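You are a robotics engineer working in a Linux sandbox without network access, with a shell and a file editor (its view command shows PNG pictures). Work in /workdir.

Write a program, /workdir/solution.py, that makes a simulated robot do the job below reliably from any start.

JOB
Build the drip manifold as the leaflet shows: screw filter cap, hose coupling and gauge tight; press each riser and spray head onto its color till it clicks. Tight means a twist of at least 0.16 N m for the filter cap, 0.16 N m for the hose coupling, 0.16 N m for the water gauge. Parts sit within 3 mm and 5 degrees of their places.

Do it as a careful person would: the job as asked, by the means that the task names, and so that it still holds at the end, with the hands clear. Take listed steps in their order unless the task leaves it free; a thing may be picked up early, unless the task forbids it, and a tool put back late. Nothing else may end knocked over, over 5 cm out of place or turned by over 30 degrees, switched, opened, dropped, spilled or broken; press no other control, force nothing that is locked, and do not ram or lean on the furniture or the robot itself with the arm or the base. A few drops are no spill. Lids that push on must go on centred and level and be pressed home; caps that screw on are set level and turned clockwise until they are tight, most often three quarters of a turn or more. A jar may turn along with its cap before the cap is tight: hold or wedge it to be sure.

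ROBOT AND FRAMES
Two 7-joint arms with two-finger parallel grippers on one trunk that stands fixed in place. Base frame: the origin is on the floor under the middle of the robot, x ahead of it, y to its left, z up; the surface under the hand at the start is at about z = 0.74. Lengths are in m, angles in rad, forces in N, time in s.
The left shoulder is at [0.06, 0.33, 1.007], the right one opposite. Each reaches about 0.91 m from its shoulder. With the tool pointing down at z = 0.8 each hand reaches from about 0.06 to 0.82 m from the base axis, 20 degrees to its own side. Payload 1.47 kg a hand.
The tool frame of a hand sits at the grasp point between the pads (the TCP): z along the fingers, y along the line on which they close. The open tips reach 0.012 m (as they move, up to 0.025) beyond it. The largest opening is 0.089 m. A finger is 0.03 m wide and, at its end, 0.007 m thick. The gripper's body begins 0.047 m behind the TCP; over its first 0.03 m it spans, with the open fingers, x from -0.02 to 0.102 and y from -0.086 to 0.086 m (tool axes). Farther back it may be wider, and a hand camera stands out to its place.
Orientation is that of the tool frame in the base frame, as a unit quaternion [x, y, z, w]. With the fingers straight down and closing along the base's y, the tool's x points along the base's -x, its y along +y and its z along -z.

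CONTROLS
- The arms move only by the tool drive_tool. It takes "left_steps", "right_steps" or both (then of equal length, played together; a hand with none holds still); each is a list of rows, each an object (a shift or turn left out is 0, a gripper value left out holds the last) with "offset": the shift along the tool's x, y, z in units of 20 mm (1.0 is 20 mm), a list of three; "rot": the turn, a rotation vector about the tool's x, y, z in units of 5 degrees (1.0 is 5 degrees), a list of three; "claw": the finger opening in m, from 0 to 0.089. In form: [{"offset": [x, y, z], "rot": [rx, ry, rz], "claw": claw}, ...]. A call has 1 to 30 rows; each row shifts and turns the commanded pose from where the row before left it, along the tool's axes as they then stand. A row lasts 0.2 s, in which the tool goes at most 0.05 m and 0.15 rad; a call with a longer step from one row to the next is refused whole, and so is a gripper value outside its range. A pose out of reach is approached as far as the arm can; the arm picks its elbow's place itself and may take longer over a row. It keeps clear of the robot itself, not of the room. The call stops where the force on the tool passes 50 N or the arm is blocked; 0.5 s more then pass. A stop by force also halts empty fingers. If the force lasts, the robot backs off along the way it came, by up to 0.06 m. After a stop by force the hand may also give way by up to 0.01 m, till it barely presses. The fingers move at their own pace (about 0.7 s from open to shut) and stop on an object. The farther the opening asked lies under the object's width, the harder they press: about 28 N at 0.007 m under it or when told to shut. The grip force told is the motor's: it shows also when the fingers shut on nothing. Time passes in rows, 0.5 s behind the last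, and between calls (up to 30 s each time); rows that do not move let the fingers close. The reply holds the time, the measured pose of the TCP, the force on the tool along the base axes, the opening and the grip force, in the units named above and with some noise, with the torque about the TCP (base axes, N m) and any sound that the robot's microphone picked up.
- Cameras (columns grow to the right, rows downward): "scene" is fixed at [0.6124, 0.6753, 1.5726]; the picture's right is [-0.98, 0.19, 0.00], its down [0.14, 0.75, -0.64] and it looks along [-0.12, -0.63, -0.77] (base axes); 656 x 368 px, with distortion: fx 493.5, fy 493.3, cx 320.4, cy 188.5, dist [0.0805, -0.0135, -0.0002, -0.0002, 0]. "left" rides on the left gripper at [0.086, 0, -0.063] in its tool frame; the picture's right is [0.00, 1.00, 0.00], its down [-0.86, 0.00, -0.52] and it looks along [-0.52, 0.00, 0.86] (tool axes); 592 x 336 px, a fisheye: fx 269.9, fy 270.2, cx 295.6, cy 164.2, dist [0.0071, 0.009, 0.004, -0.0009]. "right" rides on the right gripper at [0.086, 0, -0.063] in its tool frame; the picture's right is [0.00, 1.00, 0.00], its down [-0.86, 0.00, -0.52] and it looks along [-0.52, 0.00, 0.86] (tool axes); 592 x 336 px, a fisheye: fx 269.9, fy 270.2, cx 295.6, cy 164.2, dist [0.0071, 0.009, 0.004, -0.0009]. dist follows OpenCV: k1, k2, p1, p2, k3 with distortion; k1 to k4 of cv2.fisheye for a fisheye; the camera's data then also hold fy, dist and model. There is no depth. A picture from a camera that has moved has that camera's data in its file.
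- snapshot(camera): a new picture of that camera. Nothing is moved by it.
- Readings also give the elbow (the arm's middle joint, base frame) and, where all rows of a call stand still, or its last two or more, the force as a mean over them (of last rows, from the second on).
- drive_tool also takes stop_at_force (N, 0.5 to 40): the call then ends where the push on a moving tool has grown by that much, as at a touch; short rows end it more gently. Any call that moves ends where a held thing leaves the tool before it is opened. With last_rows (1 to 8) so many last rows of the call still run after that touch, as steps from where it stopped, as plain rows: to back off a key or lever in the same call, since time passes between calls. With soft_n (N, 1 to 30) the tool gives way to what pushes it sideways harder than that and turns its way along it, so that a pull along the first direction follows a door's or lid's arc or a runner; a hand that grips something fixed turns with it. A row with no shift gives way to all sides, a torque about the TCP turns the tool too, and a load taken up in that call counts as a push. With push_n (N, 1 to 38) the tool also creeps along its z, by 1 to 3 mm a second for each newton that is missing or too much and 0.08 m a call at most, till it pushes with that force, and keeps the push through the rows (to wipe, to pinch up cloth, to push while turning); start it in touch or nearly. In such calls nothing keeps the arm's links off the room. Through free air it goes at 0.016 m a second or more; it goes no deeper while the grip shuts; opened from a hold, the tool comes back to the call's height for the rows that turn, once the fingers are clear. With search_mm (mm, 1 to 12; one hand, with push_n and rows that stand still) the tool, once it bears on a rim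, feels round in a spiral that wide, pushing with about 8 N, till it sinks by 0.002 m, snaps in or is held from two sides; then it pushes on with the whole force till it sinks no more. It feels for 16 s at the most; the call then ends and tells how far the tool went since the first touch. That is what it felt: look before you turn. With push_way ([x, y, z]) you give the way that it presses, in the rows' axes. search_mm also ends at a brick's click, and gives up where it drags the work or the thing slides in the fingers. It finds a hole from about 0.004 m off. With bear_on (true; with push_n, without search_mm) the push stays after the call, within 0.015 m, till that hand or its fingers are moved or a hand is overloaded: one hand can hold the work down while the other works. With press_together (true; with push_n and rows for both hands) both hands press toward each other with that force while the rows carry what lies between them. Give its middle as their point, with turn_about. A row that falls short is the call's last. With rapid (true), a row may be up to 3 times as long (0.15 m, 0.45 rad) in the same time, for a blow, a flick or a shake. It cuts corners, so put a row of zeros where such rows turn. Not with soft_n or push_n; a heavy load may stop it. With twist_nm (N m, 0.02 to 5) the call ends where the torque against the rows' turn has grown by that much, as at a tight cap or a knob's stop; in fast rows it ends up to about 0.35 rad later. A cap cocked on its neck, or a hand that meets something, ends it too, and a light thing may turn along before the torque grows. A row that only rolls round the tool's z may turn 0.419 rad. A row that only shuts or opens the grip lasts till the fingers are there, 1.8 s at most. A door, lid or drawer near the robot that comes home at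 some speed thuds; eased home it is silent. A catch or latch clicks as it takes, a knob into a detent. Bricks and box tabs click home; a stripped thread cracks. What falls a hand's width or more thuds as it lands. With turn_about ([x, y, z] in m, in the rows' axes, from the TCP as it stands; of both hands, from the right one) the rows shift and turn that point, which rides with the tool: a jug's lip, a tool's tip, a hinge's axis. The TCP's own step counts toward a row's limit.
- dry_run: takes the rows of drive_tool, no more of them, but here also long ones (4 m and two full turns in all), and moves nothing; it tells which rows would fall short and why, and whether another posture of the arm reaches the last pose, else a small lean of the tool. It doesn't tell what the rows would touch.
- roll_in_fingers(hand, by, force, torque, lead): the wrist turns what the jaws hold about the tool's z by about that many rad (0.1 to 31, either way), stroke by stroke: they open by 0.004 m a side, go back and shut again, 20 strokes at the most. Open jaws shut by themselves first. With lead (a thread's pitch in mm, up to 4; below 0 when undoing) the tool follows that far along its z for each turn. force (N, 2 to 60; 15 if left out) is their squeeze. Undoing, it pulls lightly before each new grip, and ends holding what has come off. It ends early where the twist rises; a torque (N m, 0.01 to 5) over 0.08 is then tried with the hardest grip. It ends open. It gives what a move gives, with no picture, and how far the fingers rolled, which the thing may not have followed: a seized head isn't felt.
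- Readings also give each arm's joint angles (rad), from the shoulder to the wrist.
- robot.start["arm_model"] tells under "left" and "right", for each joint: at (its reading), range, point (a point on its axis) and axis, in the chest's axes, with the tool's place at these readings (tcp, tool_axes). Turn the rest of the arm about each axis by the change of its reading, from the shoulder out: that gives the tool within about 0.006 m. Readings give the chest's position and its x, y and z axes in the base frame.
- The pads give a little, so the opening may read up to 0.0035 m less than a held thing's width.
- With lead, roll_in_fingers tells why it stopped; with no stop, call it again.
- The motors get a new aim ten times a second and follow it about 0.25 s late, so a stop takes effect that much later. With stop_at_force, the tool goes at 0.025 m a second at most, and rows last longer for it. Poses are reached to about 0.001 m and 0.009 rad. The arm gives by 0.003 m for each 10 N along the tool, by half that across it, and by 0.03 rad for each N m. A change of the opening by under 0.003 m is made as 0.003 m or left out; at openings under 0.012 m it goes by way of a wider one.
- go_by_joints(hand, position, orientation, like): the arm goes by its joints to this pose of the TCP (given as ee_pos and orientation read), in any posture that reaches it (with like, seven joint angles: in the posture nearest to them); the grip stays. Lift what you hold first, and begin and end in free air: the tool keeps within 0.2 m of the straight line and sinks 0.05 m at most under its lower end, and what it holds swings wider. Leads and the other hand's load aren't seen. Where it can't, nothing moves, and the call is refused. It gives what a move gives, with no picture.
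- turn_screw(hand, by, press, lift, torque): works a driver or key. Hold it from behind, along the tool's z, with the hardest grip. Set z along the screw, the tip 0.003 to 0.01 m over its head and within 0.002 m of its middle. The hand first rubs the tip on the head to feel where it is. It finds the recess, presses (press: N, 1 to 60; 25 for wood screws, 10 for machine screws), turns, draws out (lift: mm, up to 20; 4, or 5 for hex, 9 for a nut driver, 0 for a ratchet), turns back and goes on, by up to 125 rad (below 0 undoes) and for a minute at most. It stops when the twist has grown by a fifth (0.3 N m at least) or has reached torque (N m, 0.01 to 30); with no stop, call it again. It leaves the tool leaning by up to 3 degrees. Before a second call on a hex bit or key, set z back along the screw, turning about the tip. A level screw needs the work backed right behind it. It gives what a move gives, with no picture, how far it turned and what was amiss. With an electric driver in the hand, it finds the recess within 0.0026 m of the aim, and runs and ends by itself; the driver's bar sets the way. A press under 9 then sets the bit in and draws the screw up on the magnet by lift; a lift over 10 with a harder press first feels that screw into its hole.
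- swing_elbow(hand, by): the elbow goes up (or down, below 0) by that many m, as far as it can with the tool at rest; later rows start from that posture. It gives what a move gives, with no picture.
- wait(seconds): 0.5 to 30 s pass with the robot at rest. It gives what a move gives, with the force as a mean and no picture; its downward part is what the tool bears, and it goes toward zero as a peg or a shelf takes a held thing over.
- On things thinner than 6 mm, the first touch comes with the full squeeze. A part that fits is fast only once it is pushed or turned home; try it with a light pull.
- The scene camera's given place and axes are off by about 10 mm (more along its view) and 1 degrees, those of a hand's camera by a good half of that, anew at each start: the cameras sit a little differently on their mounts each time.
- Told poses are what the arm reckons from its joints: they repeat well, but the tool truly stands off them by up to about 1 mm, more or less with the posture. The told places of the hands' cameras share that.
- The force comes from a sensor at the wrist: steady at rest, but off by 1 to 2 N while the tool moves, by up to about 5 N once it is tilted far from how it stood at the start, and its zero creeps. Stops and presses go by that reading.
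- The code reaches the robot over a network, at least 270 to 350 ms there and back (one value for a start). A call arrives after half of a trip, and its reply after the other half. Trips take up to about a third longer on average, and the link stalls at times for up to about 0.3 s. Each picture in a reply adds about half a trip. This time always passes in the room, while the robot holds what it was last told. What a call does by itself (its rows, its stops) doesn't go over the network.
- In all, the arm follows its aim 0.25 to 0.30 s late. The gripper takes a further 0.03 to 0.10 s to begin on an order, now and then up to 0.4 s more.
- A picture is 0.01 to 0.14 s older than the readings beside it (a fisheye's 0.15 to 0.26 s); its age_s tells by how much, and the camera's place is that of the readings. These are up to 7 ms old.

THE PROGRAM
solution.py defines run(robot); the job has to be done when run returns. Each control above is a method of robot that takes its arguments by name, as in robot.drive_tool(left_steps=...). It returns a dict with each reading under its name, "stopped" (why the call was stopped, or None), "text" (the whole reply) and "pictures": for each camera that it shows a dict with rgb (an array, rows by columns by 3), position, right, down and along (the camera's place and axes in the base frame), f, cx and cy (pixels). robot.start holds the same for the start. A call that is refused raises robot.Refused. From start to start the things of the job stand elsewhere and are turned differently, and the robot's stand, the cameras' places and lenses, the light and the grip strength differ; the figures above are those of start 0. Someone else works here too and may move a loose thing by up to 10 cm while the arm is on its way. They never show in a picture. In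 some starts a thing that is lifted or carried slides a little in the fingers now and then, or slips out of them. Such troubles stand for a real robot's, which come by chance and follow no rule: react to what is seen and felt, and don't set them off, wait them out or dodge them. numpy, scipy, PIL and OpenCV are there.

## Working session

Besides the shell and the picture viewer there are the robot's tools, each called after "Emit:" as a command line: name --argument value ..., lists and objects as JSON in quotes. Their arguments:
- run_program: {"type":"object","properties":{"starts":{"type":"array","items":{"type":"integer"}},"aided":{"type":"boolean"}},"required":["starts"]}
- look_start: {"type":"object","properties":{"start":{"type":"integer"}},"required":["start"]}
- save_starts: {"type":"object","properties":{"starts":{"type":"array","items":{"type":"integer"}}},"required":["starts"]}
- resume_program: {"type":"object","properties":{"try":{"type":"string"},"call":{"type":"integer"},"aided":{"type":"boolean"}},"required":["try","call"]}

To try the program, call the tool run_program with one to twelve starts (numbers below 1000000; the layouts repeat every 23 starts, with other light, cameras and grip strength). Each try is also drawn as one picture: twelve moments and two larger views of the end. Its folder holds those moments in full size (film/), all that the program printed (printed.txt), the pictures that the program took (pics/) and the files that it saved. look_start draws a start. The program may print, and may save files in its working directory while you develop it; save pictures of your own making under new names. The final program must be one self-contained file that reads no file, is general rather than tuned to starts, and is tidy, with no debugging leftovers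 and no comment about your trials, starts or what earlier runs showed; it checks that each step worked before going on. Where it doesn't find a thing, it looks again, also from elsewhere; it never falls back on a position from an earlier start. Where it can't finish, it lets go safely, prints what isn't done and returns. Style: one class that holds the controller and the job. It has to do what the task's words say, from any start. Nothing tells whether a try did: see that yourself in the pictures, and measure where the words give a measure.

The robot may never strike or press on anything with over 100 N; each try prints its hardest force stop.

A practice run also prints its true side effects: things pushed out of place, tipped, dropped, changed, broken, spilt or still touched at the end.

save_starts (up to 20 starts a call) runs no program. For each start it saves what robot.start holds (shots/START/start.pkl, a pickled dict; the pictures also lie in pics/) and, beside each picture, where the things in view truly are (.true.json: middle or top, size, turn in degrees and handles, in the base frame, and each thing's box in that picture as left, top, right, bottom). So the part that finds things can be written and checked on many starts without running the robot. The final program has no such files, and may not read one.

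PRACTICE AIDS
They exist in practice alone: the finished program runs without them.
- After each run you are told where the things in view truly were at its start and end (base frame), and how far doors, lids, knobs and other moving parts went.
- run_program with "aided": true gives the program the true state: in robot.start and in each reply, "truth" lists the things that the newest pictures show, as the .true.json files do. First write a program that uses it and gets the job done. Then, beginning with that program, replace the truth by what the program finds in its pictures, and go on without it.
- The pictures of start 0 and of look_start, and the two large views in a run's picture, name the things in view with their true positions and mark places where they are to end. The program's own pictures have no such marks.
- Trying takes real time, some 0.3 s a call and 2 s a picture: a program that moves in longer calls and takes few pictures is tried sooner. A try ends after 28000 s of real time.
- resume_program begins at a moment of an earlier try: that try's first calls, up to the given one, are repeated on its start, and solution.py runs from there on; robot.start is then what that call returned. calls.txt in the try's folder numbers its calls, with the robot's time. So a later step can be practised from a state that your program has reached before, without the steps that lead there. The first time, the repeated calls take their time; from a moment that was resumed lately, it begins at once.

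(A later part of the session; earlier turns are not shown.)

```bash
cd /workdir && cat src/a_geometry.py src/b_shapes.py src/b2_parts.py
```

```text
"""Build the drip manifold with two arms and their hand cameras.

Lengths are in mm, along the robot's base axes, with z = 0 on the table top. Poses are 4 x 4
matrices, often stacked. A part's own z is its axis, starting at the end that goes on first.
"""
from types import SimpleNamespace as Record

import cv2
import numpy as np
from scipy.spatial.transform import Rotation

HANDS = ('left', 'right')
TABLE = np.array([0.0, 0.0, 0.74])
X, Y, Z = np.eye(3)
inverse = np.linalg.inv


# ---------------------------------------------------------------- geometry

def pose(place=(0, 0, 0), turn=(0, 0, 0)):
    """Poses from places and rotation vectors."""
    place, turn = np.broadcast_arrays(np.asarray(place, float), np.asarray(turn, float))
    result = np.tile(np.eye(4), place.shape[:-1] + (1, 1))
    turned = Rotation.from_rotvec(turn.reshape(-1, 3).copy()).as_matrix()
    result[..., :3, :3] = turned.reshape(place.shape + (3,))
    result[..., :3, 3] = place
    return result


def about(axis, degrees):
    return pose(turn=np.radians(degrees)[..., None] * axis)


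def raised(poses, by):
    return pose(np.asarray(by, float)[..., None] * Z) @ poses


def apply(poses, points):
    return points @ np.swapaxes(poses[..., :3, :3], -1, -2) + poses[..., None, :3, 3]


def place_of(poses):
    return poses[..., :3, 3]


def turn_of(poses):
    turns = Rotation.from_matrix(poses[..., :3, :3].reshape(-1, 3, 3)).as_rotvec()
    return turns.reshape(poses.shape[:-2] + (3,))


def length(vectors):
    return np.sqrt(np.einsum('...i,...i', vectors, vectors))


def unit(vectors):
    return vectors / (length(vectors)[..., None] + 1e-12)


def grid(*axes):
    """Every combination of the given values, one in each row."""
    return np.stack(np.meshgrid(*axes, indexing='ij'), -1).reshape(-1, len(axes)).astype(float)


def gap(one, other):
    """The distance between two poses, and the angle between them in degrees."""
    move = inverse(one) @ other
    return length(place_of(move)), np.degrees(length(turn_of(move)))


def stood_on(at, place):
    """The pose moved to the place and set upright by the shortest turn."""
    axis = at[:3, 2]
    return pose(place, unit(np.cross(axis, Z)) * np.arccos(min(axis[2], 1))) @ pose(-place_of(at)) @ at


def divided(poses, step=45.0, angle=0.135):
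    """The same path with its steps cut short enough, each a straight line and an even turn."""
    path = [poses[0]]
    for begin, end in zip(poses, poses[1:]):
        move = inverse(begin) @ end
        shift, turn = place_of(move), turn_of(move)
        count = int(np.ceil(max(length(shift) / step, length(turn) / angle, 1e-6)))
        shares = np.arange(1, count + 1)[:, None] / count
        path.extend(begin @ pose(shares * shift, shares * turn))


def rows_along(path):
    """The rows of drive_tool that lead through these poses."""
    moves = inverse(path[:-1]) @ path[1:]
    return [{'offset': (shift / 20).tolist(), 'rot': (np.degrees(turn) / 5).tolist()}
            for shift, turn in zip(place_of(moves), turn_of(moves))]


# ---------------------------------------------------------------- the arm and its hand

POINTING_DOWN = about(Y, 180)
CAMERA = pose((86, 0, -62.8)) @ about(Y, -31.17) @ about(Z, 90)
OPEN = 89.0


def arm_from(start, hand):
    """The arm's joints as twists, from the model that the robot gives."""
    model = start['arm_model'][hand]
    chest = pose(1000 * (start['chest position'] - TABLE))
    chest[:3, :3] = np.transpose(start['chest axes'])
    points = apply(chest, 1000 * np.array(model['point']))
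    axes = unit(model['axis'] @ chest[:3, :3].T)
    twists = np.zeros((7, 4, 4))
    twists[:, :3, :3] = np.cross(np.eye(3), axes[:, None])
    twists[:, :3, 3] = np.cross(points, axes)
    turn = Rotation.from_matrix(np.transpose(model['tool_axes'])).as_rotvec()
    low, high = np.transpose(model['range'])
    return Record(at=np.array(model['at']), low=low, high=high, points=points, axes=axes,
                  twists=twists, tool=chest @ pose(1000 * np.array(model['tcp']), turn))


def forward(arm, joints):
    """The tool's pose and each joint's point and axis, for every row of joint angles."""
    link, points, axes = np.eye(4), [], []
    for k, twist in enumerate(arm.twists):
        angle = (joints[:, k] - arm.at[k])[:, None, None]
        link = link @ (np.eye(4) + np.sin(angle) * twist + (1 - np.cos(angle)) * (twist @ twist))
        points.append(link[:, :3, :3] @ arm.points[k] + place_of(link))
        axes.append(link[:, :3, :3] @ arm.axes[k])
    return link @ arm.tool, np.stack(points, 1), np.stack(axes, 1)


def backward(arm, goals, seeds, rounds=18):
    """Joint angles near the seeds that reach the goals, and whether they do so with room left."""
    joints = np.array(np.broadcast_to(seeds, (len(goals), 7)))
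    low, high = arm.low + 0.12, arm.high - 0.12
    low[3], low[5], high[3], high[5] = 0.55, 0.2, 2.7, 2.6
    for _ in range(rounds):
        tools, points, axes = forward(arm, joints)
        way = tools[:, :3, 2]
        miss = np.hstack([place_of(goals) - place_of(tools), 200 * (goals[:, :3, 2] - way)])
        effect = np.concatenate([np.cross(axes, place_of(tools)[:, None] - points),
                                 200 * np.cross(axes, way[:, None])], 2)[:, :6]
        pull = np.linalg.solve(np.swapaxes(effect, 1, 2) @ effect + 150 * np.eye(6), miss[..., None])
        step = (effect @ pull)[..., 0]
        step *= np.minimum(1, 0.5 / (np.abs(step).max(1, keepdims=True) + 1e-9))
        joints[:, :6] = np.clip(joints[:, :6] + step, low[:6], high[:6])
    tools = forward(arm, joints)[0]
    across = np.einsum('ni,nij->nj', goals[:, :3, 0], tools[:, :3, :2])
    joints[:, 6] += np.arctan2(across[:, 1], across[:, 0]) * np.sign(arm.axes[6] @ arm.tool[:3, 2])
    return joints, (length(miss) < 1) & (low[6] < joints[:, 6]) & (joints[:, 6] < high[6])


def fingertip(opening):
    """How far the fingertips reach beyond the tool's origin."""
    return np.interp(opening, (0, 16, 30, 45, 60, OPEN), (24.2, 25.3, 25.2, 23.7, 21, 12.6))


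def skin(low, high, step):
    """Points over the faces of a box, no farther apart than the step."""
    points = grid(*(np.linspace(a, b, int(np.ceil((b - a) / step)) + 1) for a, b in zip(low, high)))
    return points[((points == low) | (points == high)).any(1)]


def finger_points(opening):
    inner, tip = opening / 2, fingertip(opening)
    finger = np.vstack([skin((-15, inner, tip - 9), (15, inner + 7, tip), 10),
                        skin((-15, inner, -4), (15, inner + 14, tip - 10), 11)])
    return np.vstack([finger, finger * (1, -1, 1), skin((-15, -inner - 18, -35), (15, inner + 18, -14), 11)])


def body_points(opening):
    knuckle = min(opening / 2 + 52, 87)
    return np.vstack([skin(low, high, 19) for low, high in (
        ((-9, -knuckle, -70), (9, knuckle, -34)), ((-27, -54, -60), (27, 54, -45)),
        ((-33, -55, -160), (33, 55, -70)), ((-58, -19, -118), (-45, 19, -80)),
        ((45, -15, -115), (64, 15, -100)), ((74, -15, -96), (112, 15, -64)))])


def link_points(arm, joints):
    """Middles of balls that cover the wrist and the forearm."""
    tools, points, _ = forward(arm, joints)
    shares = np.linspace(0, 1, 7)[:, None]
    forearm = points[:, None, 3] * shares + points[:, None, 4] * (1 - shares)
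    return np.concatenate([apply(tools, grid((0,), (0,), (-185, -245))), forearm], 1)


# ---------------------------------------------------------------- the things of the job

def lathe(*corners, at=np.eye(4)):
    """A turned piece: corners (height, radius, paint of the face that follows) about its z."""
    profile = np.array([corner[:2] for corner in corners], float)
    middle = (profile[:, 0].min() + profile[:, 0].max()) / 2
    return Record(pose=at, profile=profile, paints=[corner[2] for corner in corners[:-1]],
                  middle=np.array([0, 0, middle, 1]), size=length(profile - (middle, 0)).max())


def box(low, high, paint='unknown', at=np.eye(4)):
    bounds = np.array([low, high], float)
    return Record(pose=at, profile=None, bounds=bounds, paints=[paint],
                  middle=np.append(bounds.mean(0), 1), size=length(bounds[1] - bounds[0]) / 2)


def moved(shape, by):
    return [Record(**{**vars(piece), 'pose': by @ piece.pose}) for piece in shape]


def convex_bits(piece):
    """The corners of convex bodies that make up the piece."""
    if piece.profile is None:
        across, along, up = piece.bounds.T
        levels = np.linspace(*up, int((up[1] - up[0]) / 8) + 2)
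        rings = np.array([grid(across, along, (level,)) for level in levels])
    else:
        circle = about(Z, np.arange(0, 360, 22.5))[:, :3, 0]
        rings = piece.profile[:, None, 1:] * circle + piece.profile[:, None, :1] * Z
    return apply(piece.pose, np.concatenate([rings[:-1], rings[1:]], 1))


# ---------------------------------------------------------------- the height map

CELL = 2.0
MAP_CORNER = np.array([100.0, -700.0])
MAP_SIZE = (500, 700)


def cells_of(points):
    cells = np.rint((points[..., :2] - MAP_CORNER) / CELL).astype(int)
    return np.clip(cells[..., 0], 0, MAP_SIZE[0] - 1), np.clip(cells[..., 1], 0, MAP_SIZE[1] - 1)


def heights_of(shape):
    """The shape seen from above, as the height of its top in every cell of the map."""
    heights = np.zeros(MAP_SIZE, np.int16)
    bits = [bit for piece in shape for bit in convex_bits(piece)]
    for bit in sorted(bits, key=lambda bit: bit[:, 2].max()):
        hull = cv2.convexHull(np.stack(cells_of(bit)[::-1], 1).astype(np.int32))
        cv2.fillConvexPoly(heights, hull, int(round(bit[:, 2].max())))
    return heights


def widened(heights):
    """Copies of the map with everything on it grown by some margins."""
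    maps = {0: heights}
    for k in range(1, 41):
        heights = cv2.dilate(heights, cv2.getStructuringElement(
            cv2.MORPH_CROSS if k % 2 else cv2.MORPH_RECT, (3, 3)))
        if k * CELL in (2, 6, 16, 56, 80):
            maps[k * CELL] = heights
    return maps


def intrusion(maps, points, margin, on_table=False):
    """How deep the deepest of each set of points lies within the margin round things."""
    heights = maps[margin][cells_of(points)]
    floor = heights + (margin * (heights > 0) if on_table else margin)
    return np.maximum(floor - points[..., 2], 0).max(-1)



def nearness(maps, points, least, liked, on_table=False):
    """A cost that grows as points come nearer to things than is liked, and is inf within the least margin."""
    cost = np.minimum(intrusion(maps, points, liked, on_table) / (liked - least), 1.5)
    return np.where(intrusion(maps, points, least, on_table) > 0, np.inf, cost)


# ---------------------------------------------------------------- the kit

COLOURS = ('red', 'yellow', 'green', 'blue')
INLET, HOUSING, GAUGE_PORT = -150, -85, -15
SOCKETS = dict(zip(COLOURS, (40, 77, 114, 151)))
RISER_LENGTHS = dict(zip(COLOURS, (66, 81, 96, 111)))
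RISER_FOOT = 50
MANIFOLD = [
    box((-179.6, -44.8, 0), (179.6, 44.8, 18), 'board'),
    lathe((-169, 0, 'grey'), (-169, 15.5, 'grey'), (-134.5, 15.5, 'grey'), (-134.5, 13.5, 'grey'),
          (164.5, 13.5, 'grey'), (164.5, 15.7, 'grey'), (174.5, 15.7, 'grey'), (174.5, 0),
          at=pose(31.4 * Z) @ about(Y, 90)),
    lathe((31, 14, 'grey'), (60, 14, 'grey'), (60, 9.7, 'grey'), (72, 9.7, 'grey'), (72, 0),
          at=pose(INLET * X)),
    lathe((18, 20.9, 'black'), (69, 20.9, 'black'), (69, 16, 'black'), (79.5, 16, 'black'), (79.5, 0),
          at=pose(HOUSING * X)),
    lathe((31, 10.8, 'grey'), (64, 10.8, 'grey'), (64, 0), at=pose(GAUGE_PORT * X)),
    *(box((x - 15.6, -42, 18), (x + 15.6, -22.2, 18.3), colour) for colour, x in SOCKETS.items()),
    *(lathe((31, 10.3, 'grey'), (56.5, 10.3, colour), (61.1, 10.3, colour), (61.1, 6.3, colour),
            (59.9, 6.3, 'grey'), (RISER_FOOT, 6.3, 'grey'), (RISER_FOOT, 0), at=pose(x * X))
      for colour, x in SOCKETS.items()),
]
GAUGE_BLOCK = box((-25, -25, 0), (25, 25, 17), 'pale wood')
SCREEN = lathe((0, 0, 'unknown'), (0, 12.9, 'rust'), (6, 12.9, 'unknown'), (21, 12.9, 'rust'),
               (24.6, 12.9, 'unknown'), (39, 12.9, 'rust'), (44.3, 12.9, 'unknown'), (46, 11.5, 'rust'), (46, 0))
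FAR_SCREEN = lathe((0, 0, 'unknown'), (0, 12.9, 'orange'), (6, 12.9, 'unknown'), (39, 12.9, 'orange'),
                   (44.3, 12.9, 'orange'), (46, 11.5, 'orange'), (46, 0))
CAP = lathe((0, 0, 'dark'), (0, 21.5, 'dark'), (25.4, 21.5, 'dark'), (28, 19.5, 'dark'), (28, 0))
COUPLING = lathe((0, 0, 'brass'), (0, 15, 'brass'), (14, 15, 'brass'), (14, 12.5, 'brass'),
                 (17, 12.5, 'brass'), (17, 8.7, 'brass'), (28.5, 8.7, 'brass'), (28.5, 7.5, 'brass'),
                 (33, 7.5, 'dark'), (35, 7.5, 'brass'), (40, 7.5, 'brass'), (40, 0))
GAUGE = lathe((0, 0, 'brass'), (0, 6.5, 'brass'), (20, 6.5, 'unknown'), (20, 21, 'unknown'),
              (36.5, 21, 'slate'), (37.9, 19.2, 'dial'), (37.9, 1.7, 'dark'), (37.9, 0))
FAR_GAUGE = lathe((0, 0, 'brass'), (0, 6.5, 'brass'), (20, 6.5, 'unknown'), (20, 21, 'unknown'),
                  (38, 19.8, 'white'), (38, 0))


def riser_shape(top, colour):
    return lathe((0, 0, 'unknown'), (0, 3.6, 'unknown'), (2.2, 5.6, 'dark'), (12.2, 5.6, colour),
                 (12.2, 7.9, colour), (13, 8.8, colour), (27.3, 8.8, colour), (28.1, 7.9, colour),
                 (28.1, 6.25, 'dark'), (top - 8.6, 6.25, 'dark'), (top - 8.6, 4, colour),
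                 (top - 1.2, 4, colour), (top, 2.8, colour), (top, 0))


def head_shape(colour, groove):
    return lathe((9, 0, 'dark'), (9, 4, 'dark'), (1.5, 4, colour), (0, 5.5, colour), (0, 8.3, colour),
                 (13.4, 8.3, colour), (14.7, 6.7, groove), (14.7, 2.3, 'dark'), (17.5, 2.3, groove),
                 (20.3, 8, colour), (20.8, 8, colour), (20.8, 0))


def resting(piece, spot, tilt, floor=0.0):
    """The piece's pose when it lies at this tilt with the spot on its axis over the origin."""
    lying = about(Y, tilt) @ pose(-spot * Z)
    return raised(lying, floor - apply(lying, convex_bits(piece).reshape(-1, 3))[:, 2].min())


def new_part(name, piece, paint, spot, tilts, floor=0.0, pitch=0.0, from_afar=None, shading=None, **figures):
    """A part of the kit.

    It is found by a paint round a spot of its axis, resting at one of the tilts (upright on this
    floor). It is gripped over a span of its axis where it has a width, no lower than lowest. It goes
    onto a port: its foot meets the rim, is set down to its seat, and ends at home.
    """
    return Record(name=name, piece=piece, from_afar=from_afar or piece, shading=shading, paint=paint, spot=spot, pitch=pitch,
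                  top=piece.profile[:, 0].max(), radius=piece.profile[:, 1].max(),
                  rests=np.array([resting(piece, spot, tilt, 0 if tilt else floor) for tilt in tilts]),
                  state='lost', at=None, turned=0.0, **figures)


def kit():
    """The parts, in the leaflet's order."""
    parts = [
        new_part('filter screen', SCREEN, 'orange', 45, (0, 90), span=(36, 46), width=25.6, lowest=36.5,
                 port=HOUSING, rim=80, seat=46, home=46, from_afar=FAR_SCREEN),
        new_part('filter cap', CAP, 'slate', 27, (0,), span=(8, 28), width=44, lowest=6,
                 port=HOUSING, rim=80, seat=78, home=70, pitch=2),
        new_part('hose coupling', COUPLING, 'brass', 12, (104, 0), span=(0, 14), width=30, lowest=-7,
                 port=INLET, rim=73, seat=71, home=62, pitch=2),
        new_part('water gauge', GAUGE, 'white', 38, (0,), span=(21, 38), width=42, lowest=20,
                 port=GAUGE_PORT, rim=64, seat=60, home=54, pitch=1.5, from_afar=FAR_GAUGE),
    ]
    near = {colour: 'gold' if colour == 'yellow' else colour for colour in COLOURS}
    for colour, top in RISER_LENGTHS.items():
        parts.append(new_part(colour + ' riser', riser_shape(top, near[colour]), colour, 20,
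                              (0, 90 + np.degrees(3.1 / (top - 36))), floor=7,
                              span=(top - 36, top - 9), width=12.5, lowest=30,
                              port=SOCKETS[colour], rim=61.5, seat=RISER_FOOT + 2, home=RISER_FOOT,
                              from_afar=riser_shape(top, colour)))
    for colour, top in RISER_LENGTHS.items():
        rim = RISER_FOOT + top
        parts.append(new_part(colour + ' spray head', head_shape(near[colour], near[colour]), colour, 10,
                              (90, 0, 180), span=(0, 13), width=16.6, lowest=-30,
                              port=SOCKETS[colour], rim=rim, seat=rim - 3.5, home=rim - 9,
                              from_afar=head_shape(colour, colour), shading=head_shape(colour, 'dark')))
    return parts


def middle_of(part, at):
    return place_of(at @ pose(part.top / 2 * Z))


def floor_under(part, at):
    return apply(at, convex_bits(part.piece).reshape(-1, 3))[:, 2].min()


def hold_of(part, slant, along, depth):
    """The part's pose in the tool's axes when the point that far along it lies this deep in the fingers."""
    inside = pose((fingertip(part.width) - np.asarray(depth))[..., None] * Z)
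    return inside @ about(Y, 180 - slant) @ pose(-np.asarray(along)[..., None] * Z)


def holds_for(part, rest):
    """The best hold at each slant for the part where it rests like this, and the cost of each."""
    tip, (low, high) = fingertip(part.width), part.span
    lying, floor = abs(rest[2, 2]) < 0.9, floor_under(part, rest)
    choices = grid(np.arange(low - 10, high + 10, 1.0), np.arange(0, 16, 0.5))
    holds, costs = [], []
    for slant in np.outer((-1, 1), np.arange(40, 101, 5)).flat if lying else np.arange(-30, 31, 10):
        trial = hold_of(part, slant, *choices.T)
        line = apply(trial, np.linspace(low, high, 14)[:, None] * Z)
        inside = np.clip(np.minimum(15 - np.abs(line[..., 0]), tip - line[..., 2]) / 5, 0, 1)
        middle = (line * inside[..., None]).sum(1) / (inside.sum(1)[:, None] + 1e-9)
        cost = (4 * (1 - inside.mean(1)) + 0.05 * np.abs(middle[:, 0]) + 0.01 * np.abs(tip - middle[:, 2] - 12)
                + (0 if lying else abs(slant) / 15))
        pads = apply(inverse(trial), grid((-15, 15), (0,), (tip, tip - 30)))
        floors = [apply(rest @ about(Z, spin), pads)[..., 2].min(1) for spin in (0, 180)]
        cost[(pads[..., 2].min(1) < part.lowest) | (np.maximum(*floors) < floor + 1.3) | (line[:, -1, 2] < -20)] = np.inf
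        if cost.min() < 2.5 or not lying:
            holds.append(trial[cost.argmin()])
            costs.append(cost.min())
    return np.array(holds), np.array(costs)


def makeshift_holds(part):
    """Widths, holds and costs of pinches that will do for moving a part: across it, or from end to end.

    A part that stands on its head is best taken askew, so that it can be laid on its side.
    """
    across, ends = about(Y, np.arange(0, 360, 15))[:, None], about(X, (-90, 90))[:, None]
    kinds = [(part.width, across, np.linspace(*part.span, 5)[1:-1])]
    if abs(part.at[2, 2]) < 0.3 and part.top < OPEN - 7:
        kinds.append((part.top, ends, [part.top / 2]))
    if 'riser' in part.name:
        kinds.append((2 * part.radius, across, [part.spot]))
    shift, depth = grid((-10, -5, 0, 5, 10), (3, 5, 7, 11)).T
    for width, turns, alongs in kinds:
        inside = pose(np.outer(shift, X) + np.outer(fingertip(width) - depth, Z))
        holds = inside[:, None] @ (turns @ pose(-np.outer(alongs, Z))).reshape(-1, 4, 4)
        askew = 20 * np.abs(holds[..., 2, 2] - 0.7) * (part.at[2, 2] < -0.9)
        yield width, holds.reshape(-1, 4, 4), ((np.abs(shift) / 8 + 6 / depth)[:, None] + askew).ravel()


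def turning_hold(part, slant):
    """The deepest hold at this slant that stays above the port, with the axis through the pads."""
    depth, angle = 12, np.radians(slant)
    return hold_of(part, slant, max(part.lowest, 1) + depth * np.cos(angle) + 15 * abs(np.sin(angle)), depth)
```

```bash
cd /workdir && cat dev/debug.py mk.sh lg; ./mk.sh; ls -la solution.py
```

```text
# ======== development only
import resource, builtins, time, pickle, traceback
_log=open('log.txt','w')
def print(*a,**k): builtins.print(*a,**k,file=_log,flush=True)
np.set_printoptions(linewidth=220,suppress=True,precision=2)
_R=Record(n=0,A=None,T={},part=None)
def _c(t): return (1000*(np.array(t['centre'])-TABLE)).round(1)
def _d(a,b):
    m=inverse(a)@b; return np.r_[place_of(m),np.degrees(turn_of(m))]
def _wrap(name,fmt):
    f=globals()[name]
    def g(*a,**k):
        r=f(*a,**k); print('     ',name,*fmt(a,r)); return r
    globals()[name]=g
_wrap('search',lambda a,r:(a[0].name,'%.2f'%r[0],None if r[1] is None else (middle_of(a[0],r[1]),r[1][:3,2])))
_wrap('confirm',lambda a,r:('%.2f'%r[0],middle_of(a[0],r[1]),'moved',middle_of(a[0],r[1])-middle_of(a[0],a[1]),'axis',r[1][:3,2],round(a[1][:3,2]@r[1][:3,2],3)))
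_wrap('refit',lambda a,r:('%.2f'%r[0],_d(a[1],r[1])[[0,1,2,5]],'at',r[1][:2,3],'%.2f'%np.degrees(turn_of(r[1])[2])))
_wrap('calibrate',lambda a,r:('%.2f'%r[2],place_of(r[0]),*(_d(np.eye(4),m) for m in r[1].values())))
_rh=refit_hold
def refit_hold(*a): r=_rh(*a); _R.H.append(r); return r
class Proxy:
    def __init__(s,r): s.r=r; s.start=r.start; s.Refused=r.Refused
    def __getattr__(s,name):
        def f(**k):
            _R.n+=1; r=getattr(s.r,name)(**k)
            if name=='dry_run' and 'fall short' in r['text']: print(_R.n,'dry_run',r['text'][:400].replace('\n',' '))
            elif name=='snapshot':
                T={t['name']:t for t in r.get('truth',())}; _R.T.update(T); _R.now=T; m=T.get('drip manifold'); t=_R.part and T.get(_R.part.name)
                print(_R.n,'snapshot',k['camera'],*(['TRUE man',_c(m)[:2],m['yaw']] if m else []),*(['TRUE part',_c(t),t['yaw'],t['tilt']] if t else []))
            elif name!='dry_run':
                h=k.get('hand') or [x for x in HANDS if x+'_steps' in k][0]
                extra=[l for l in r['text'].split('\n') if l and not l.startswith(('left','right','chest','time','stops so far'))]
                print(_R.n,h[0],len(k.get(h+'_steps',())),{a:(round(b,2) if isinstance(b,float) else b) for a,b in k.items() if 'steps' not in a and a not in('push_way','soft_n')} or '','t',r['time'],(1000*(r[h+'_ee_pos']-TABLE)).round(1),'F',np.array(r[h+'_wrist_force']),'T',np.array(r[h+'_torque']),'w %.1f'%(1000*r[h+'_width']),'q',np.array(r[h+'_joint angles']) if len(k.get(h+'_steps',()))>8 else r[h+'_joint angles'][6],extra or '')
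            return r
        return f
class Debug(Assembler):
    def advance(s,part):
        _R.part=part
        print('==',part.name,part.state,'call',_R.n,'t',s.state['time'],'cpu %.0f'%time.process_time())
        pickle.dump({k:v for k,v in vars(s).items() if k not in('robot','state','table','clutter','survey','fit')},open('state_%03d.pkl'%_R.n,'wb'))
        return Assembler.advance(s,part)
    def survey(s):
        Assembler.survey(s); pickle.dump((np.packbits(s.table),np.packbits(s.clutter>0)),open('maps.pkl','wb'))
    def snapshot(s,hand):
        p=Assembler.snapshot(s,hand)
        pickle.dump(dict(opening=s.opening(hand),camera=p.camera,manifold=s.manifold,held=s.held and (s.held.part.name,s.held.hold),parts={q.name:(q.state,q.at) for q in s.parts}),open('snap_%03d.pkl'%_R.n,'wb'))
        return p
    def check_hold(s,p):
        h=s.held; part=h.part; old=h.hold; _R.H=[]; Assembler.check_hold(s,p); t=_R.now.get(part.name)
        print('      hold',np.array([e[0] for e in _R.H]),middle_of(part,h.hold)-middle_of(part,old),'%.1f'%np.degrees(turn_of(h.hold@inverse(old)))[1],'SLID' if len(_R.H)>4 else '',*(['true-old',apply(inverse(p.tool),_c(t)[None])[0]-middle_of(part,old),'tilt %.0f'%np.degrees(np.arccos(min(1,(p.tool@old)[2,2]))),t['tilt']] if t else []))
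    def choose_pick(s,part):
        w=Assembler.choose_pick(s,part); print('   pick',w.hand,'width',w.width,round(w.opening-w.width),'slant',round(np.degrees(np.arctan2(w.hold[0,2],-w.hold[2,2]))),'direct',w.direct,'clutter',w.clutter,'z',w.tool[:3,2],w.joints); return w
    def choose_stroke(s,part):
        w=Assembler.choose_stroke(s,part); print('   stroke',w.hand,'slant',round(np.degrees(np.arctan2(w.hold[0,2],-w.hold[2,2]))),'angle %.2f'%w.angle,w.joints); return w
    def choose_place(s,maps):
        r=Assembler.choose_place(s,maps); print('   place',middle_of(s.held.part,r[0]),r[0][:3,2],'z',r[1][:3,2]); return r
    def push_down(s,hand,force,bias):
        Assembler.push_down(s,hand,force,bias)
        if s.held: p=s.held.part; print('      foot',place_of(inverse(s.over_port(p,p.rim))@pose(s.foot())),'tilt %.1f'%np.degrees(np.arccos(min(1,(s.tool(hand)@s.held.hold)[2,2]))))
def run(robot):
    _R.A=A=Debug(Proxy(robot))
    try:
        if RESUME:
            vars(A).update(pickle.load(open(RESUME+'/state_%03d.pkl'%CALL,'rb'))); t,c=pickle.load(open(RESUME+'/maps.pkl','rb')); _R.n=CALL
            for old,new in zip(A.parts,kit()): vars(old).update({k:v for k,v in vars(new).items() if k not in('state','at','turned')})
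            A.table=np.unpackbits(t)[:SPOTS[...,0].size].reshape(SPOTS.shape[:2])>0; A.clutter=np.int16(55)*np.unpackbits(c).reshape(MAP_SIZE); A.survey=lambda:pickle.dump((t,c),open('maps.pkl','wb'))
            pass
        A.build()
    except Exception: print(traceback.format_exc())
    print('END t',A.state['time'],'cpu %.0f'%time.process_time(),'rss',resource.getrusage(0).ru_maxrss//1024)
    builtins.print(''.join(l for l in open('log.txt') if l.startswith(('Setback','Giving','Not done','The mani','END','Trying','Traceback')))[-500:])
#!/bin/bash
# mk.sh [final | RUN CALL]
cd /workdir
cat src/a_geometry.py src/b_shapes.py src/b2_parts.py src/c_vision.py src/d_finding.py src/e_motion.py src/f_job.py > core.py
if [ "$1" = final ]; then cp core.py solution.py; else
 { cat core.py; if [ -n "$1" ]; then echo "RESUME,CALL='$(ls -d /workdir/runs/$1*|head -1)',$2"; else echo "RESUME=None"; fi; cat dev/debug.py; [ -n "$3" ] && cat dev/$3.py; } > solution.py; fi
python3 -m py_compile solution.py && wc -l core.py
#!/bin/bash
# lg RUN [from-call to-call] : compact log
f=$(ls -d /workdir/runs/$1*|head -1)/log.txt
awk -v a=${2:-0} -v b=${3:-99999} '{ if ($1 ~ /^[0-9]+$/) n=$1+0; else if ($1=="==") {for(i=1;i<=NF;i++) if($i=="call") n=$(i+1)+0.5}; if (n>=a && n<=b) print }' $f | sed -E 's/ T \[[^]]*\]//; s/ q -?[0-9.]+ ?$//; s/ +/ /g; s/\[ /[/g; s/ \]/]/g; s/ snapshot (left|right)//; s/stop_at_force/saf/' | cut -c1-${W:-190}
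1665 core.py
-rw-r--r-- 1 agent agent 90952 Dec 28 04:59 solution.py
```

Emit:
run_program --starts '[8,9,10,11,12,14]' --aided true

```text
start 8: the program ran to its end; ended at 936 s after 534 calls; force stops 0; side effects: none; picture: runs/025_start8/film.png
truly, at the start (base frame, m): drip manifold middle [0.621, 0.066, 0.78], turned -88.0 degrees; filter screen middle [0.518, -0.038, 0.763], turned -44.0 degrees; filter cap middle [0.502, 0.24, 0.754], turned -156.0 degrees; hose coupling middle [0.653, 0.324, 0.753], turned -135.0 degrees; water gauge middle [0.448, -0.119, 0.759], turned -19.0 degrees; red riser middle [0.54, 0.041, 0.748], turned 154.0 degrees; red spray head middle [0.46, 0.056, 0.748], turned 138.0 degrees; yellow riser middle [0.693, -0.293, 0.787], turned -98.0 degrees; yellow spray head middle [0.482, -0.192, 0.748], turned 116.0 degrees; green riser middle [0.533, -0.271, 0.795], turned -98.0 degrees; green spray head middle [0.532, -0.108, 0.748], turned 32.0 degrees; blue riser middle [0.64, -0.286, 0.802], turned -98.0 degrees; blue spray head middle [0.525, -0.198, 0.748], turned -150.0 degrees; gauge block middle [0.505, 0.12, 0.748], turned -90.0 degrees; riser block middle [0.613, -0.282, 0.749], turned -98.0 degrees; thumb nut middle [0.49, 0.463, 0.747], turned -90.0 degrees
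truly, at the end (base frame, m): drip manifold middle [0.62, 0.063, 0.78], turned -88.0 degrees; filter cap middle [0.617, 0.148, 0.824], turned -170.0 degrees; hose coupling middle [0.615, 0.213, 0.822], turned 97.0 degrees; water gauge middle [0.619, 0.078, 0.813], turned 7.0 degrees; red riser middle [0.621, 0.023, 0.823], turned -134.0 degrees; red spray head middle [0.621, 0.023, 0.858], turned 167.0 degrees; yellow riser middle [0.622, -0.014, 0.831], turned -35.0 degrees; yellow spray head middle [0.622, -0.014, 0.873], turned -178.0 degrees; green riser middle [0.623, -0.051, 0.838], turned -36.0 degrees; green spray head middle [0.623, -0.051, 0.888], turned -163.0 degrees; blue riser middle [0.625, -0.088, 0.846], turned -68.0 degrees; blue spray head middle [0.625, -0.088, 0.903], turned -73.0 degrees; end cap middle [0.47, 0.55, 0.747], turned -90.0 degrees; thumb nut middle [0.49, 0.463, 0.747], turned -90.0 degrees; thumb nut middle [0.56, 0.483, 0.747], turned -90.0 degrees; chain sprocket middle [0.548, 0.565, 0.749], turned -90.0 degrees
The manifold is built.
END t 935.8 cpu 28 rss 144

start 9: the program ran to its end; ended at 1205 s after 643 calls; force stops 0; side effects: none; picture: runs/025_start9/film.png
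truly, at the start (base frame, m): drip manifold middle [0.702, -0.006, 0.78], turned -92.0 degrees; filter screen middle [0.723, 0.244, 0.763], turned 81.0 degrees; filter cap middle [0.718, 0.35, 0.754], turned -179.0 degrees; hose coupling middle [0.623, 0.324, 0.753], turned -163.0 degrees; water gauge middle [0.592, 0.199, 0.759], turned -19.0 degrees; red riser middle [0.594, -0.157, 0.748], turned -102.0 degrees; red spray head middle [0.595, -0.317, 0.748], turned 70.0 degrees; yellow riser middle [0.737, -0.254, 0.787], turned -95.0 degrees; yellow spray head middle [0.59, 0.05, 0.748], turned -128.0 degrees; green riser middle [0.576, -0.239, 0.795], turned -95.0 degrees; green spray head middle [0.875, -0.268, 0.748], turned 105.0 degrees; blue riser middle [0.683, -0.249, 0.802], turned -95.0 degrees; blue spray head middle [0.536, 0.067, 0.748], turned 27.0 degrees; gauge block middle [0.605, 0.12, 0.748], turned -90.0 degrees; riser block middle [0.656, -0.247, 0.749], turned -95.0 degrees
truly, at the end (base frame, m): drip manifold middle [0.7, -0.006, 0.78], turned -92.0 degrees; filter cap middle [0.703, 0.079, 0.824], turned 144.0 degrees; hose coupling middle [0.706, 0.144, 0.822], turned 126.0 degrees; water gauge middle [0.701, 0.009, 0.813], turned 31.0 degrees; red riser middle [0.699, -0.046, 0.823], turned -179.0 degrees; red spray head middle [0.699, -0.046, 0.858], turned 147.0 degrees; yellow riser middle [0.697, -0.083, 0.831], turned -38.0 degrees; yellow spray head middle [0.697, -0.083, 0.873], turned -177.0 degrees; green riser middle [0.696, -0.12, 0.838], turned -69.0 degrees; green spray head middle [0.696, -0.12, 0.888], turned -122.0 degrees; blue riser middle [0.695, -0.157, 0.846], turned -97.0 degrees; blue spray head middle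 [0.695, -0.157, 0.903], turned -82.0 degrees
Setback: the green spray head does not go onto its port.
The manifold is built.
END t 1204.8 cpu 33 rss 144

start 10: the program ran to its end; ended at 1024 s after 575 calls; force stops 0; side effects: none; picture: runs/025_start10/film.png
truly, at the start (base frame, m): drip manifold middle [0.625, 0.081, 0.78], turned -89.0 degrees; filter screen middle [0.457, 0.107, 0.763], turned -37.0 degrees; filter cap middle [0.574, 0.454, 0.754], turned 112.0 degrees; hose coupling middle [0.472, 0.05, 0.753], turned 75.0 degrees; water gauge middle [0.651, 0.306, 0.759], turned 21.0 degrees; red riser middle [0.607, -0.207, 0.748], turned -114.0 degrees; red spray head middle [0.527, 0.103, 0.748], turned 49.0 degrees; yellow riser middle [0.651, -0.147, 0.787], turned -90.0 degrees; yellow spray head middle [0.536, -0.076, 0.748], turned -54.0 degrees; green riser middle [0.489, -0.147, 0.795], turned -90.0 degrees; green spray head middle [0.49, 0.305, 0.748], turned 48.0 degrees; blue riser middle [0.597, -0.147, 0.802], turned -90.0 degrees; blue spray head middle [0.534, -0.015, 0.748], turned 104.0 degrees; gauge block middle [0.505, 0.22, 0.748], turned -90.0 degrees; riser block middle [0.57, -0.147, 0.749], turned -90.0 degrees; manifold leaflet middle [0.799, 0.115, 0.873], turned -90.0 degrees
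truly, at the end (base frame, m): drip manifold middle [0.625, 0.083, 0.78], turned -89.0 degrees; filter cap middle [0.622, 0.168, 0.824], turned 71.0 degrees; hose coupling middle [0.621, 0.233, 0.822], turned 117.0 degrees; water gauge middle [0.624, 0.098, 0.813], turned 28.0 degrees; red riser middle [0.626, 0.043, 0.823], turned 180.0 degrees; red spray head middle [0.626, 0.043, 0.858], turned 166.0 degrees; yellow riser middle [0.627, 0.006, 0.831], turned -134.0 degrees; yellow spray head middle [0.627, 0.006, 0.873], turned -179.0 degrees; green riser middle [0.627, -0.031, 0.838], turned -133.0 degrees; green spray head middle [0.627, -0.031, 0.888], turned -149.0 degrees; blue riser middle [0.628, -0.068, 0.846], turned -106.0 degrees; blue spray head middle [0.628, -0.068, 0.903], turned -73.0 degrees; thumb nut middle [0.49, 0.563, 0.747], turned -90.0 degrees; end cap middle [0.47, 0.65, 0.747], turned -90.0 degrees; thumb nut middle [0.56, 0.583, 0.747], turned -90.0 degrees
Setback: the red spray head has not clicked.
The manifold is built.
END t 1024.2 cpu 28 rss 144

start 11: the program ran to its end; ended at 1193 s after 651 calls; force stops 0; side effects: none; picture: runs/025_start11/film.png
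truly, at the start (base frame, m): drip manifold middle [0.67, -0.012, 0.78], turned -135.0 degrees; filter screen middle [0.841, 0.364, 0.763], turned -162.0 degrees; filter cap middle [0.606, 0.093, 0.754], turned 108.0 degrees; hose coupling middle [0.792, 0.216, 0.753], turned -142.0 degrees; water gauge middle [0.454, -0.045, 0.759], turned -117.0 degrees; red riser middle [0.59, -0.338, 0.748], turned -63.0 degrees; red spray head middle [0.567, -0.294, 0.748], turned -21.0 degrees; yellow riser middle [0.465, -0.199, 0.787], turned -123.0 degrees; yellow spray head middle [0.509, 0.03, 0.748], turned -125.0 degrees; green riser middle [0.329, -0.11, 0.795], turned -123.0 degrees; green spray head middle [0.469, -0.114, 0.748], turned 169.0 degrees; blue riser middle [0.419, -0.169, 0.802], turned -123.0 degrees; blue spray head middle [0.736, 0.174, 0.748], turned -170.0 degrees; riser block middle [0.397, -0.155, 0.749], turned -123.0 degrees; gauge block middle [0.654, 0.152, 0.748], turned -135.0 degrees; manifold leaflet middle [0.781, -0.137, 0.873], turned -134.0 degrees
truly, at the end (base frame, m): drip manifold middle [0.671, -0.009, 0.78], turned -134.0 degrees; filter cap middle [0.73, 0.052, 0.824], turned 138.0 degrees; hose coupling middle [0.776, 0.098, 0.822], turned 114.0 degrees; water gauge middle [0.681, 0.002, 0.813], turned -145.0 degrees; red riser middle [0.643, -0.038, 0.823], turned 123.0 degrees; red spray head middle [0.643, -0.038, 0.858], turned 122.0 degrees; yellow riser middle [0.617, -0.064, 0.831], turned -60.0 degrees; yellow spray head middle [0.617, -0.064, 0.873], turned 150.0 degrees; green riser middle [0.591, -0.091, 0.838], turned -107.0 degrees; green spray head middle [0.591, -0.091, 0.888], turned 135.0 degrees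; blue riser middle [0.565, -0.117, 0.846], turned -121.0 degrees; blue spray head middle [0.565, -0.117, 0.903], turned -149.0 degrees
The manifold is built.
END t 1193.2 cpu 31 rss 145

start 12: the program ran to its end; ended at 857 s after 469 calls; force stops 0; side effects: none; picture: runs/025_start12/film.png
truly, at the start (base frame, m): drip manifold middle [0.629, 0.031, 0.78], turned -90.0 degrees; filter screen middle [0.451, 0.311, 0.763], turned -107.0 degrees; filter cap middle [0.637, 0.377, 0.754], turned 19.0 degrees; hose coupling middle [0.538, 0.316, 0.753], turned -126.0 degrees; water gauge middle [0.414, 0.058, 0.759], turned 38.0 degrees; red riser middle [0.616, -0.256, 0.748], turned -108.0 degrees; red spray head middle [0.469, -0.277, 0.748], turned 9.0 degrees; yellow riser middle [0.651, -0.197, 0.787], turned -90.0 degrees; yellow spray head middle [0.523, 0.022, 0.748], turned -66.0 degrees; green riser middle [0.489, -0.197, 0.795], turned -90.0 degrees; green spray head middle [0.46, -0.053, 0.748], turned 56.0 degrees; blue riser middle [0.597, -0.197, 0.802], turned -90.0 degrees; blue spray head middle [0.52, 0.102, 0.748], turned 48.0 degrees; riser block middle [0.57, -0.197, 0.749], turned -90.0 degrees; gauge block middle [0.505, 0.17, 0.748], turned -90.0 degrees; thumb nut middle [0.49, 0.513, 0.747], turned -90.0 degrees
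truly, at the end (base frame, m): drip manifold middle [0.623, 0.039, 0.78], turned -92.0 degrees; filter cap middle [0.625, 0.124, 0.824], turned -10.0 degrees; hose coupling middle [0.627, 0.189, 0.822], turned 99.0 degrees; water gauge middle [0.467, 0.027, 0.759], turned 83.0 degrees; red riser middle [0.616, -0.256, 0.748], turned -108.0 degrees; red spray head middle [0.469, -0.277, 0.748], turned 9.0 degrees; yellow riser middle [0.651, -0.197, 0.787], turned -90.0 degrees; yellow spray head middle [0.523, 0.022, 0.748], turned -66.0 degrees; green riser middle [0.489, -0.197, 0.795], turned -90.0 degrees; green spray head middle [0.46, -0.053, 0.748], turned 56.0 degrees; blue riser middle [0.597, -0.197, 0.802], turned -90.0 degrees; blue spray head middle [0.52, 0.102, 0.748], turned 48.0 degrees; thumb nut middle [0.49, 0.513, 0.747], turned -90.0 degrees; end cap middle [0.47, 0.6, 0.747], turned -90.0 degrees; thumb nut middle [0.56, 0.533, 0.747], turned -90.0 degrees; chain sprocket middle [0.548, 0.615, 0.749], turned -90.0 degrees
Setback: the water gauge is not where it was.
Setback: the water gauge is not where it was.
Setback: the water gauge is nowhere to be seen.
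Setback: the water gauge is nowhere to be seen.
Setback: the water gauge is nowhere to be seen.
Setback: the water gauge is not where it was.
Setback: the water gauge is nowhere to be seen.
Not done: water gauge, red riser, yellow riser, green riser, blue riser, red spray head, yellow spray head, green spray head, blue spray head.
END t 857.2 cpu 56 rss 144

start 14: the program ran to its end; ended at 985 s after 543 calls; force stops 0; side effects: none; picture: runs/025_start14/film.png
truly, at the start (base frame, m): drip manifold middle [0.632, -0.035, 0.78], turned -90.0 degrees; filter screen middle [0.549, 0.257, 0.763], turned 68.0 degrees; filter cap middle [0.639, 0.311, 0.754], turned 139.0 degrees; hose coupling middle [0.542, -0.074, 0.753], turned 174.0 degrees; water gauge middle [0.448, 0.291, 0.759], turned 4.0 degrees; red riser middle [0.48, -0.134, 0.748], turned -115.0 degrees; red spray head middle [0.53, -0.172, 0.748], turned 51.0 degrees; yellow riser middle [0.657, -0.332, 0.787], turned -95.0 degrees; yellow spray head middle [0.493, -0.088, 0.748], turned 9.0 degrees; green riser middle [0.496, -0.316, 0.795], turned -95.0 degrees; green spray head middle [0.796, -0.291, 0.748], turned -53.0 degrees; blue riser middle [0.603, -0.327, 0.802], turned -95.0 degrees; blue spray head middle [0.598, 0.176, 0.748], turned 84.0 degrees; gauge block middle [0.505, 0.07, 0.748], turned -90.0 degrees; thumb nut middle [0.49, 0.413, 0.747], turned -90.0 degrees; riser block middle [0.576, -0.324, 0.749], turned -95.0 degrees
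truly, at the end (base frame, m): drip manifold middle [0.633, -0.033, 0.78], turned -90.0 degrees; filter cap middle [0.633, 0.052, 0.824], turned 113.0 degrees; hose coupling middle [0.633, 0.117, 0.822], turned 80.0 degrees; water gauge middle [0.633, -0.018, 0.813], turned 52.0 degrees; red riser middle [0.633, -0.073, 0.823], turned -177.0 degrees; red spray head middle [0.633, -0.073, 0.858], turned 150.0 degrees; yellow riser middle [0.633, -0.11, 0.831], turned -35.0 degrees; yellow spray head middle [0.633, -0.11, 0.873], turned -180.0 degrees; green riser middle [0.633, -0.147, 0.838], turned -38.0 degrees; green spray head middle [0.633, -0.147, 0.888], turned 166.0 degrees; blue riser middle [0.633, -0.184, 0.846], turned -67.0 degrees; blue spray head middle [0.633, -0.184, 0.903], turned -165.0 degrees; end cap middle [0.47, 0.5, 0.747], turned -90.0 degrees; thumb nut middle [0.49, 0.413, 0.747], turned -90.0 degrees; chain sprocket middle [0.548, 0.515, 0.749], turned -90.0 degrees; thumb nut middle [0.56, 0.433, 0.747], turned -90.0 degrees
The manifold is built.
END t 984.5 cpu 29 rss 145
```

```bash
cd /workdir; grep -n "^==" runs/025_start12/log.txt | cut -c1-100; grep -n "water gauge" runs/025_start12/log.txt | head -60 | cut -c1-200
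```

```text
49:== filter screen loose call 46 t 62.3 cpu 10
63:== filter screen held call 58 t 90.9 cpu 11
81:== filter screen set call 69 t 107.5 cpu 11
84:== filter cap loose call 70 t 107.5 cpu 11
97:== filter cap held call 80 t 121.8 cpu 11
125:== filter cap set call 97 t 145.3 cpu 12
166:== hose coupling loose call 136 t 240.9 cpu 12
179:== hose coupling held call 146 t 254.4 cpu 12
193:== hose coupling set call 155 t 270.5 cpu 13
234:== water gauge loose call 194 t 368.6 cpu 13
243:== water gauge lost call 198 t 373.5 cpu 14
247:== water gauge loose call 201 t 377.6 cpu 14
255:== water gauge lost call 204 t 380.6 cpu 15
300:== water gauge loose call 243 t 451.1 cpu 19
302:== water gauge lost call 243 t 451.1 cpu 22
342:== water gauge loose call 272 t 507.2 cpu 27
351:== water gauge lost call 277 t 516.4 cpu 27
391:== water gauge loose call 306 t 564.9 cpu 31
400:== water gauge lost call 311 t 573.6 cpu 32
441:== water gauge lost call 340 t 625.9 cpu 36
483:== water gauge lost call 371 t 682.5 cpu 41
525:== water gauge lost call 402 t 739.4 cpu 46
566:== water gauge loose call 433 t 794.5 cpu 50
575:== water gauge lost call 438 t 803.4 cpu 51
37:      search water gauge 0.86 (array([414.01,  59.  ,  18.95]), array([0., 0., 1.]))
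234:== water gauge loose call 194 t 368.6 cpu 13
240:      search water gauge 0.48 (array([675.89, -69.55,  18.95]), array([0., 0., 1.]))
241:      search water gauge 0.49 (array([633.49, -60.49,  36.95]), array([0., 0., 1.]))
242:Setback: the water gauge is not where it was.
243:== water gauge lost call 198 t 373.5 cpu 14
246:      search water gauge 0.59 (array([467.15,  26.68,  18.95]), array([0., 0., 1.]))
247:== water gauge loose call 201 t 377.6 cpu 14
252:      search water gauge 0.00 None
253:      search water gauge 0.23 (array([605.09,  73.9 ,  36.95]), array([0., 0., 1.]))
254:Setback: the water gauge is not where it was.
255:== water gauge lost call 204 t 380.6 cpu 15
258:      search water gauge 0.50 (array([470.62,  31.01,  18.95]), array([0., 0., 1.]))
259:      search water gauge 0.29 (array([603.29,  26.38,  36.95]), array([0., 0., 1.]))
262:      search water gauge 0.52 (array([ 698.96, -127.42,   18.95]), array([0., 0., 1.]))
263:      search water gauge 0.47 (array([677.2 , 200.46,  36.95]), array([0., 0., 1.]))
267:      search water gauge 0.52 (array([ 698.96, -127.42,   18.95]), array([0., 0., 1.]))
268:      search water gauge 0.37 (array([678.23,  71.48,  36.95]), array([0., 0., 1.]))
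272:      search water gauge 0.52 (array([ 698.96, -127.42,   18.95]), array([0., 0., 1.]))
273:      search water gauge 0.35 (array([671.85, -39.21,  36.95]), array([0., 0., 1.]))
276:      search water gauge 0.41 (array([711.06, 230.51,  18.95]), array([0., 0., 1.]))
277:      search water gauge 0.00 None
281:      search water gauge 0.41 (array([711.06, 230.51,  18.95]), array([0., 0., 1.]))
282:      search water gauge 0.00 None
286:      search water gauge 0.44 (array([644.93, 507.72,  18.95]), array([0., 0., 1.]))
287:      search water gauge 0.00 None
291:      search water gauge 0.44 (array([644.93, 507.72,  18.95]), array([0., 0., 1.]))
292:      search water gauge 0.00 None
296:      search water gauge 0.48 (array([774.37, 579.3 ,  18.95]), array([0., 0., 1.]))
297:      search water gauge 0.15 (array([637.45,  21.73,  36.95]), array([0., 0., 1.]))
298:      search water gauge 0.48 (array([774.37, 579.3 ,  18.95]), array([0., 0., 1.]))
299:      search water gauge 0.15 (array([637.45,  21.73,  36.95]), array([0., 0., 1.]))
300:== water gauge loose call 243 t 451.1 cpu 19
301:Setback: there is no room to grasp the water gauge.
302:== water gauge lost call 243 t 451.1 cpu 22
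305:      search water gauge 0.38 (array([1026.67,  588.48,   18.95]), array([0., 0., 1.]))
306:      search water gauge 0.00 None
309:      search water gauge 0.46 (array([855.54, 279.55,  18.95]), array([0., 0., 1.]))
310:      search water gauge 0.00 None
313:      search water gauge 0.41 (array([1032.74,  459.09,   18.95]), array([0., 0., 1.]))
314:      search water gauge 0.00 None
317:      search water gauge 0.49 (array([643.29, 516.37,  18.95]), array([0., 0., 1.]))
318:      search water gauge 0.00 None
321:      search water gauge 0.49 (array([643.29, 516.37,  18.95]), array([0., 0., 1.]))
322:      search water gauge 0.40 (array([671.93, -45.98,  36.95]), array([0., 0., 1.]))
325:      search water gauge 0.47 (array([644.65, 517.22,  18.95]), array([0., 0., 1.]))
326:      search water gauge 0.16 (array([637.29,  26.19,  36.95]), array([0., 0., 1.]))
330:      search water gauge 0.47 (array([644.65, 517.22,  18.95]), array([0., 0., 1.]))
331:      search water gauge 0.00 None
334:      search water gauge 0.47 (array([644.65, 517.22,  18.95]), array([0., 0., 1.]))
335:      search water gauge 0.15 (array([637.34,  26.22,  36.95]), array([0., 0., 1.]))
338:      search water gauge 0.47 (array([644.65, 517.22,  18.95]), array([0., 0., 1.]))
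339:      search water gauge 0.15 (array([637.34,  26.22,  36.95]), array([0., 0., 1.]))
340:      search water gauge 0.47 (array([644.65, 517.22,  18.95]), array([0., 0., 1.]))
341:      search water gauge 0.15 (array([637.34,  26.22,  36.95]), array([0., 0., 1.]))
342:== water gauge loose call 272 t 507.2 cpu 27
348:      search water gauge 0.27 (array([645.83, 501.34,  18.95]), array([0., 0., 1.]))
349:      search water gauge 0.00 None
350:Setback: the water gauge is not where it was.
351:== water gauge lost call 277 t 516.4 cpu 27
```

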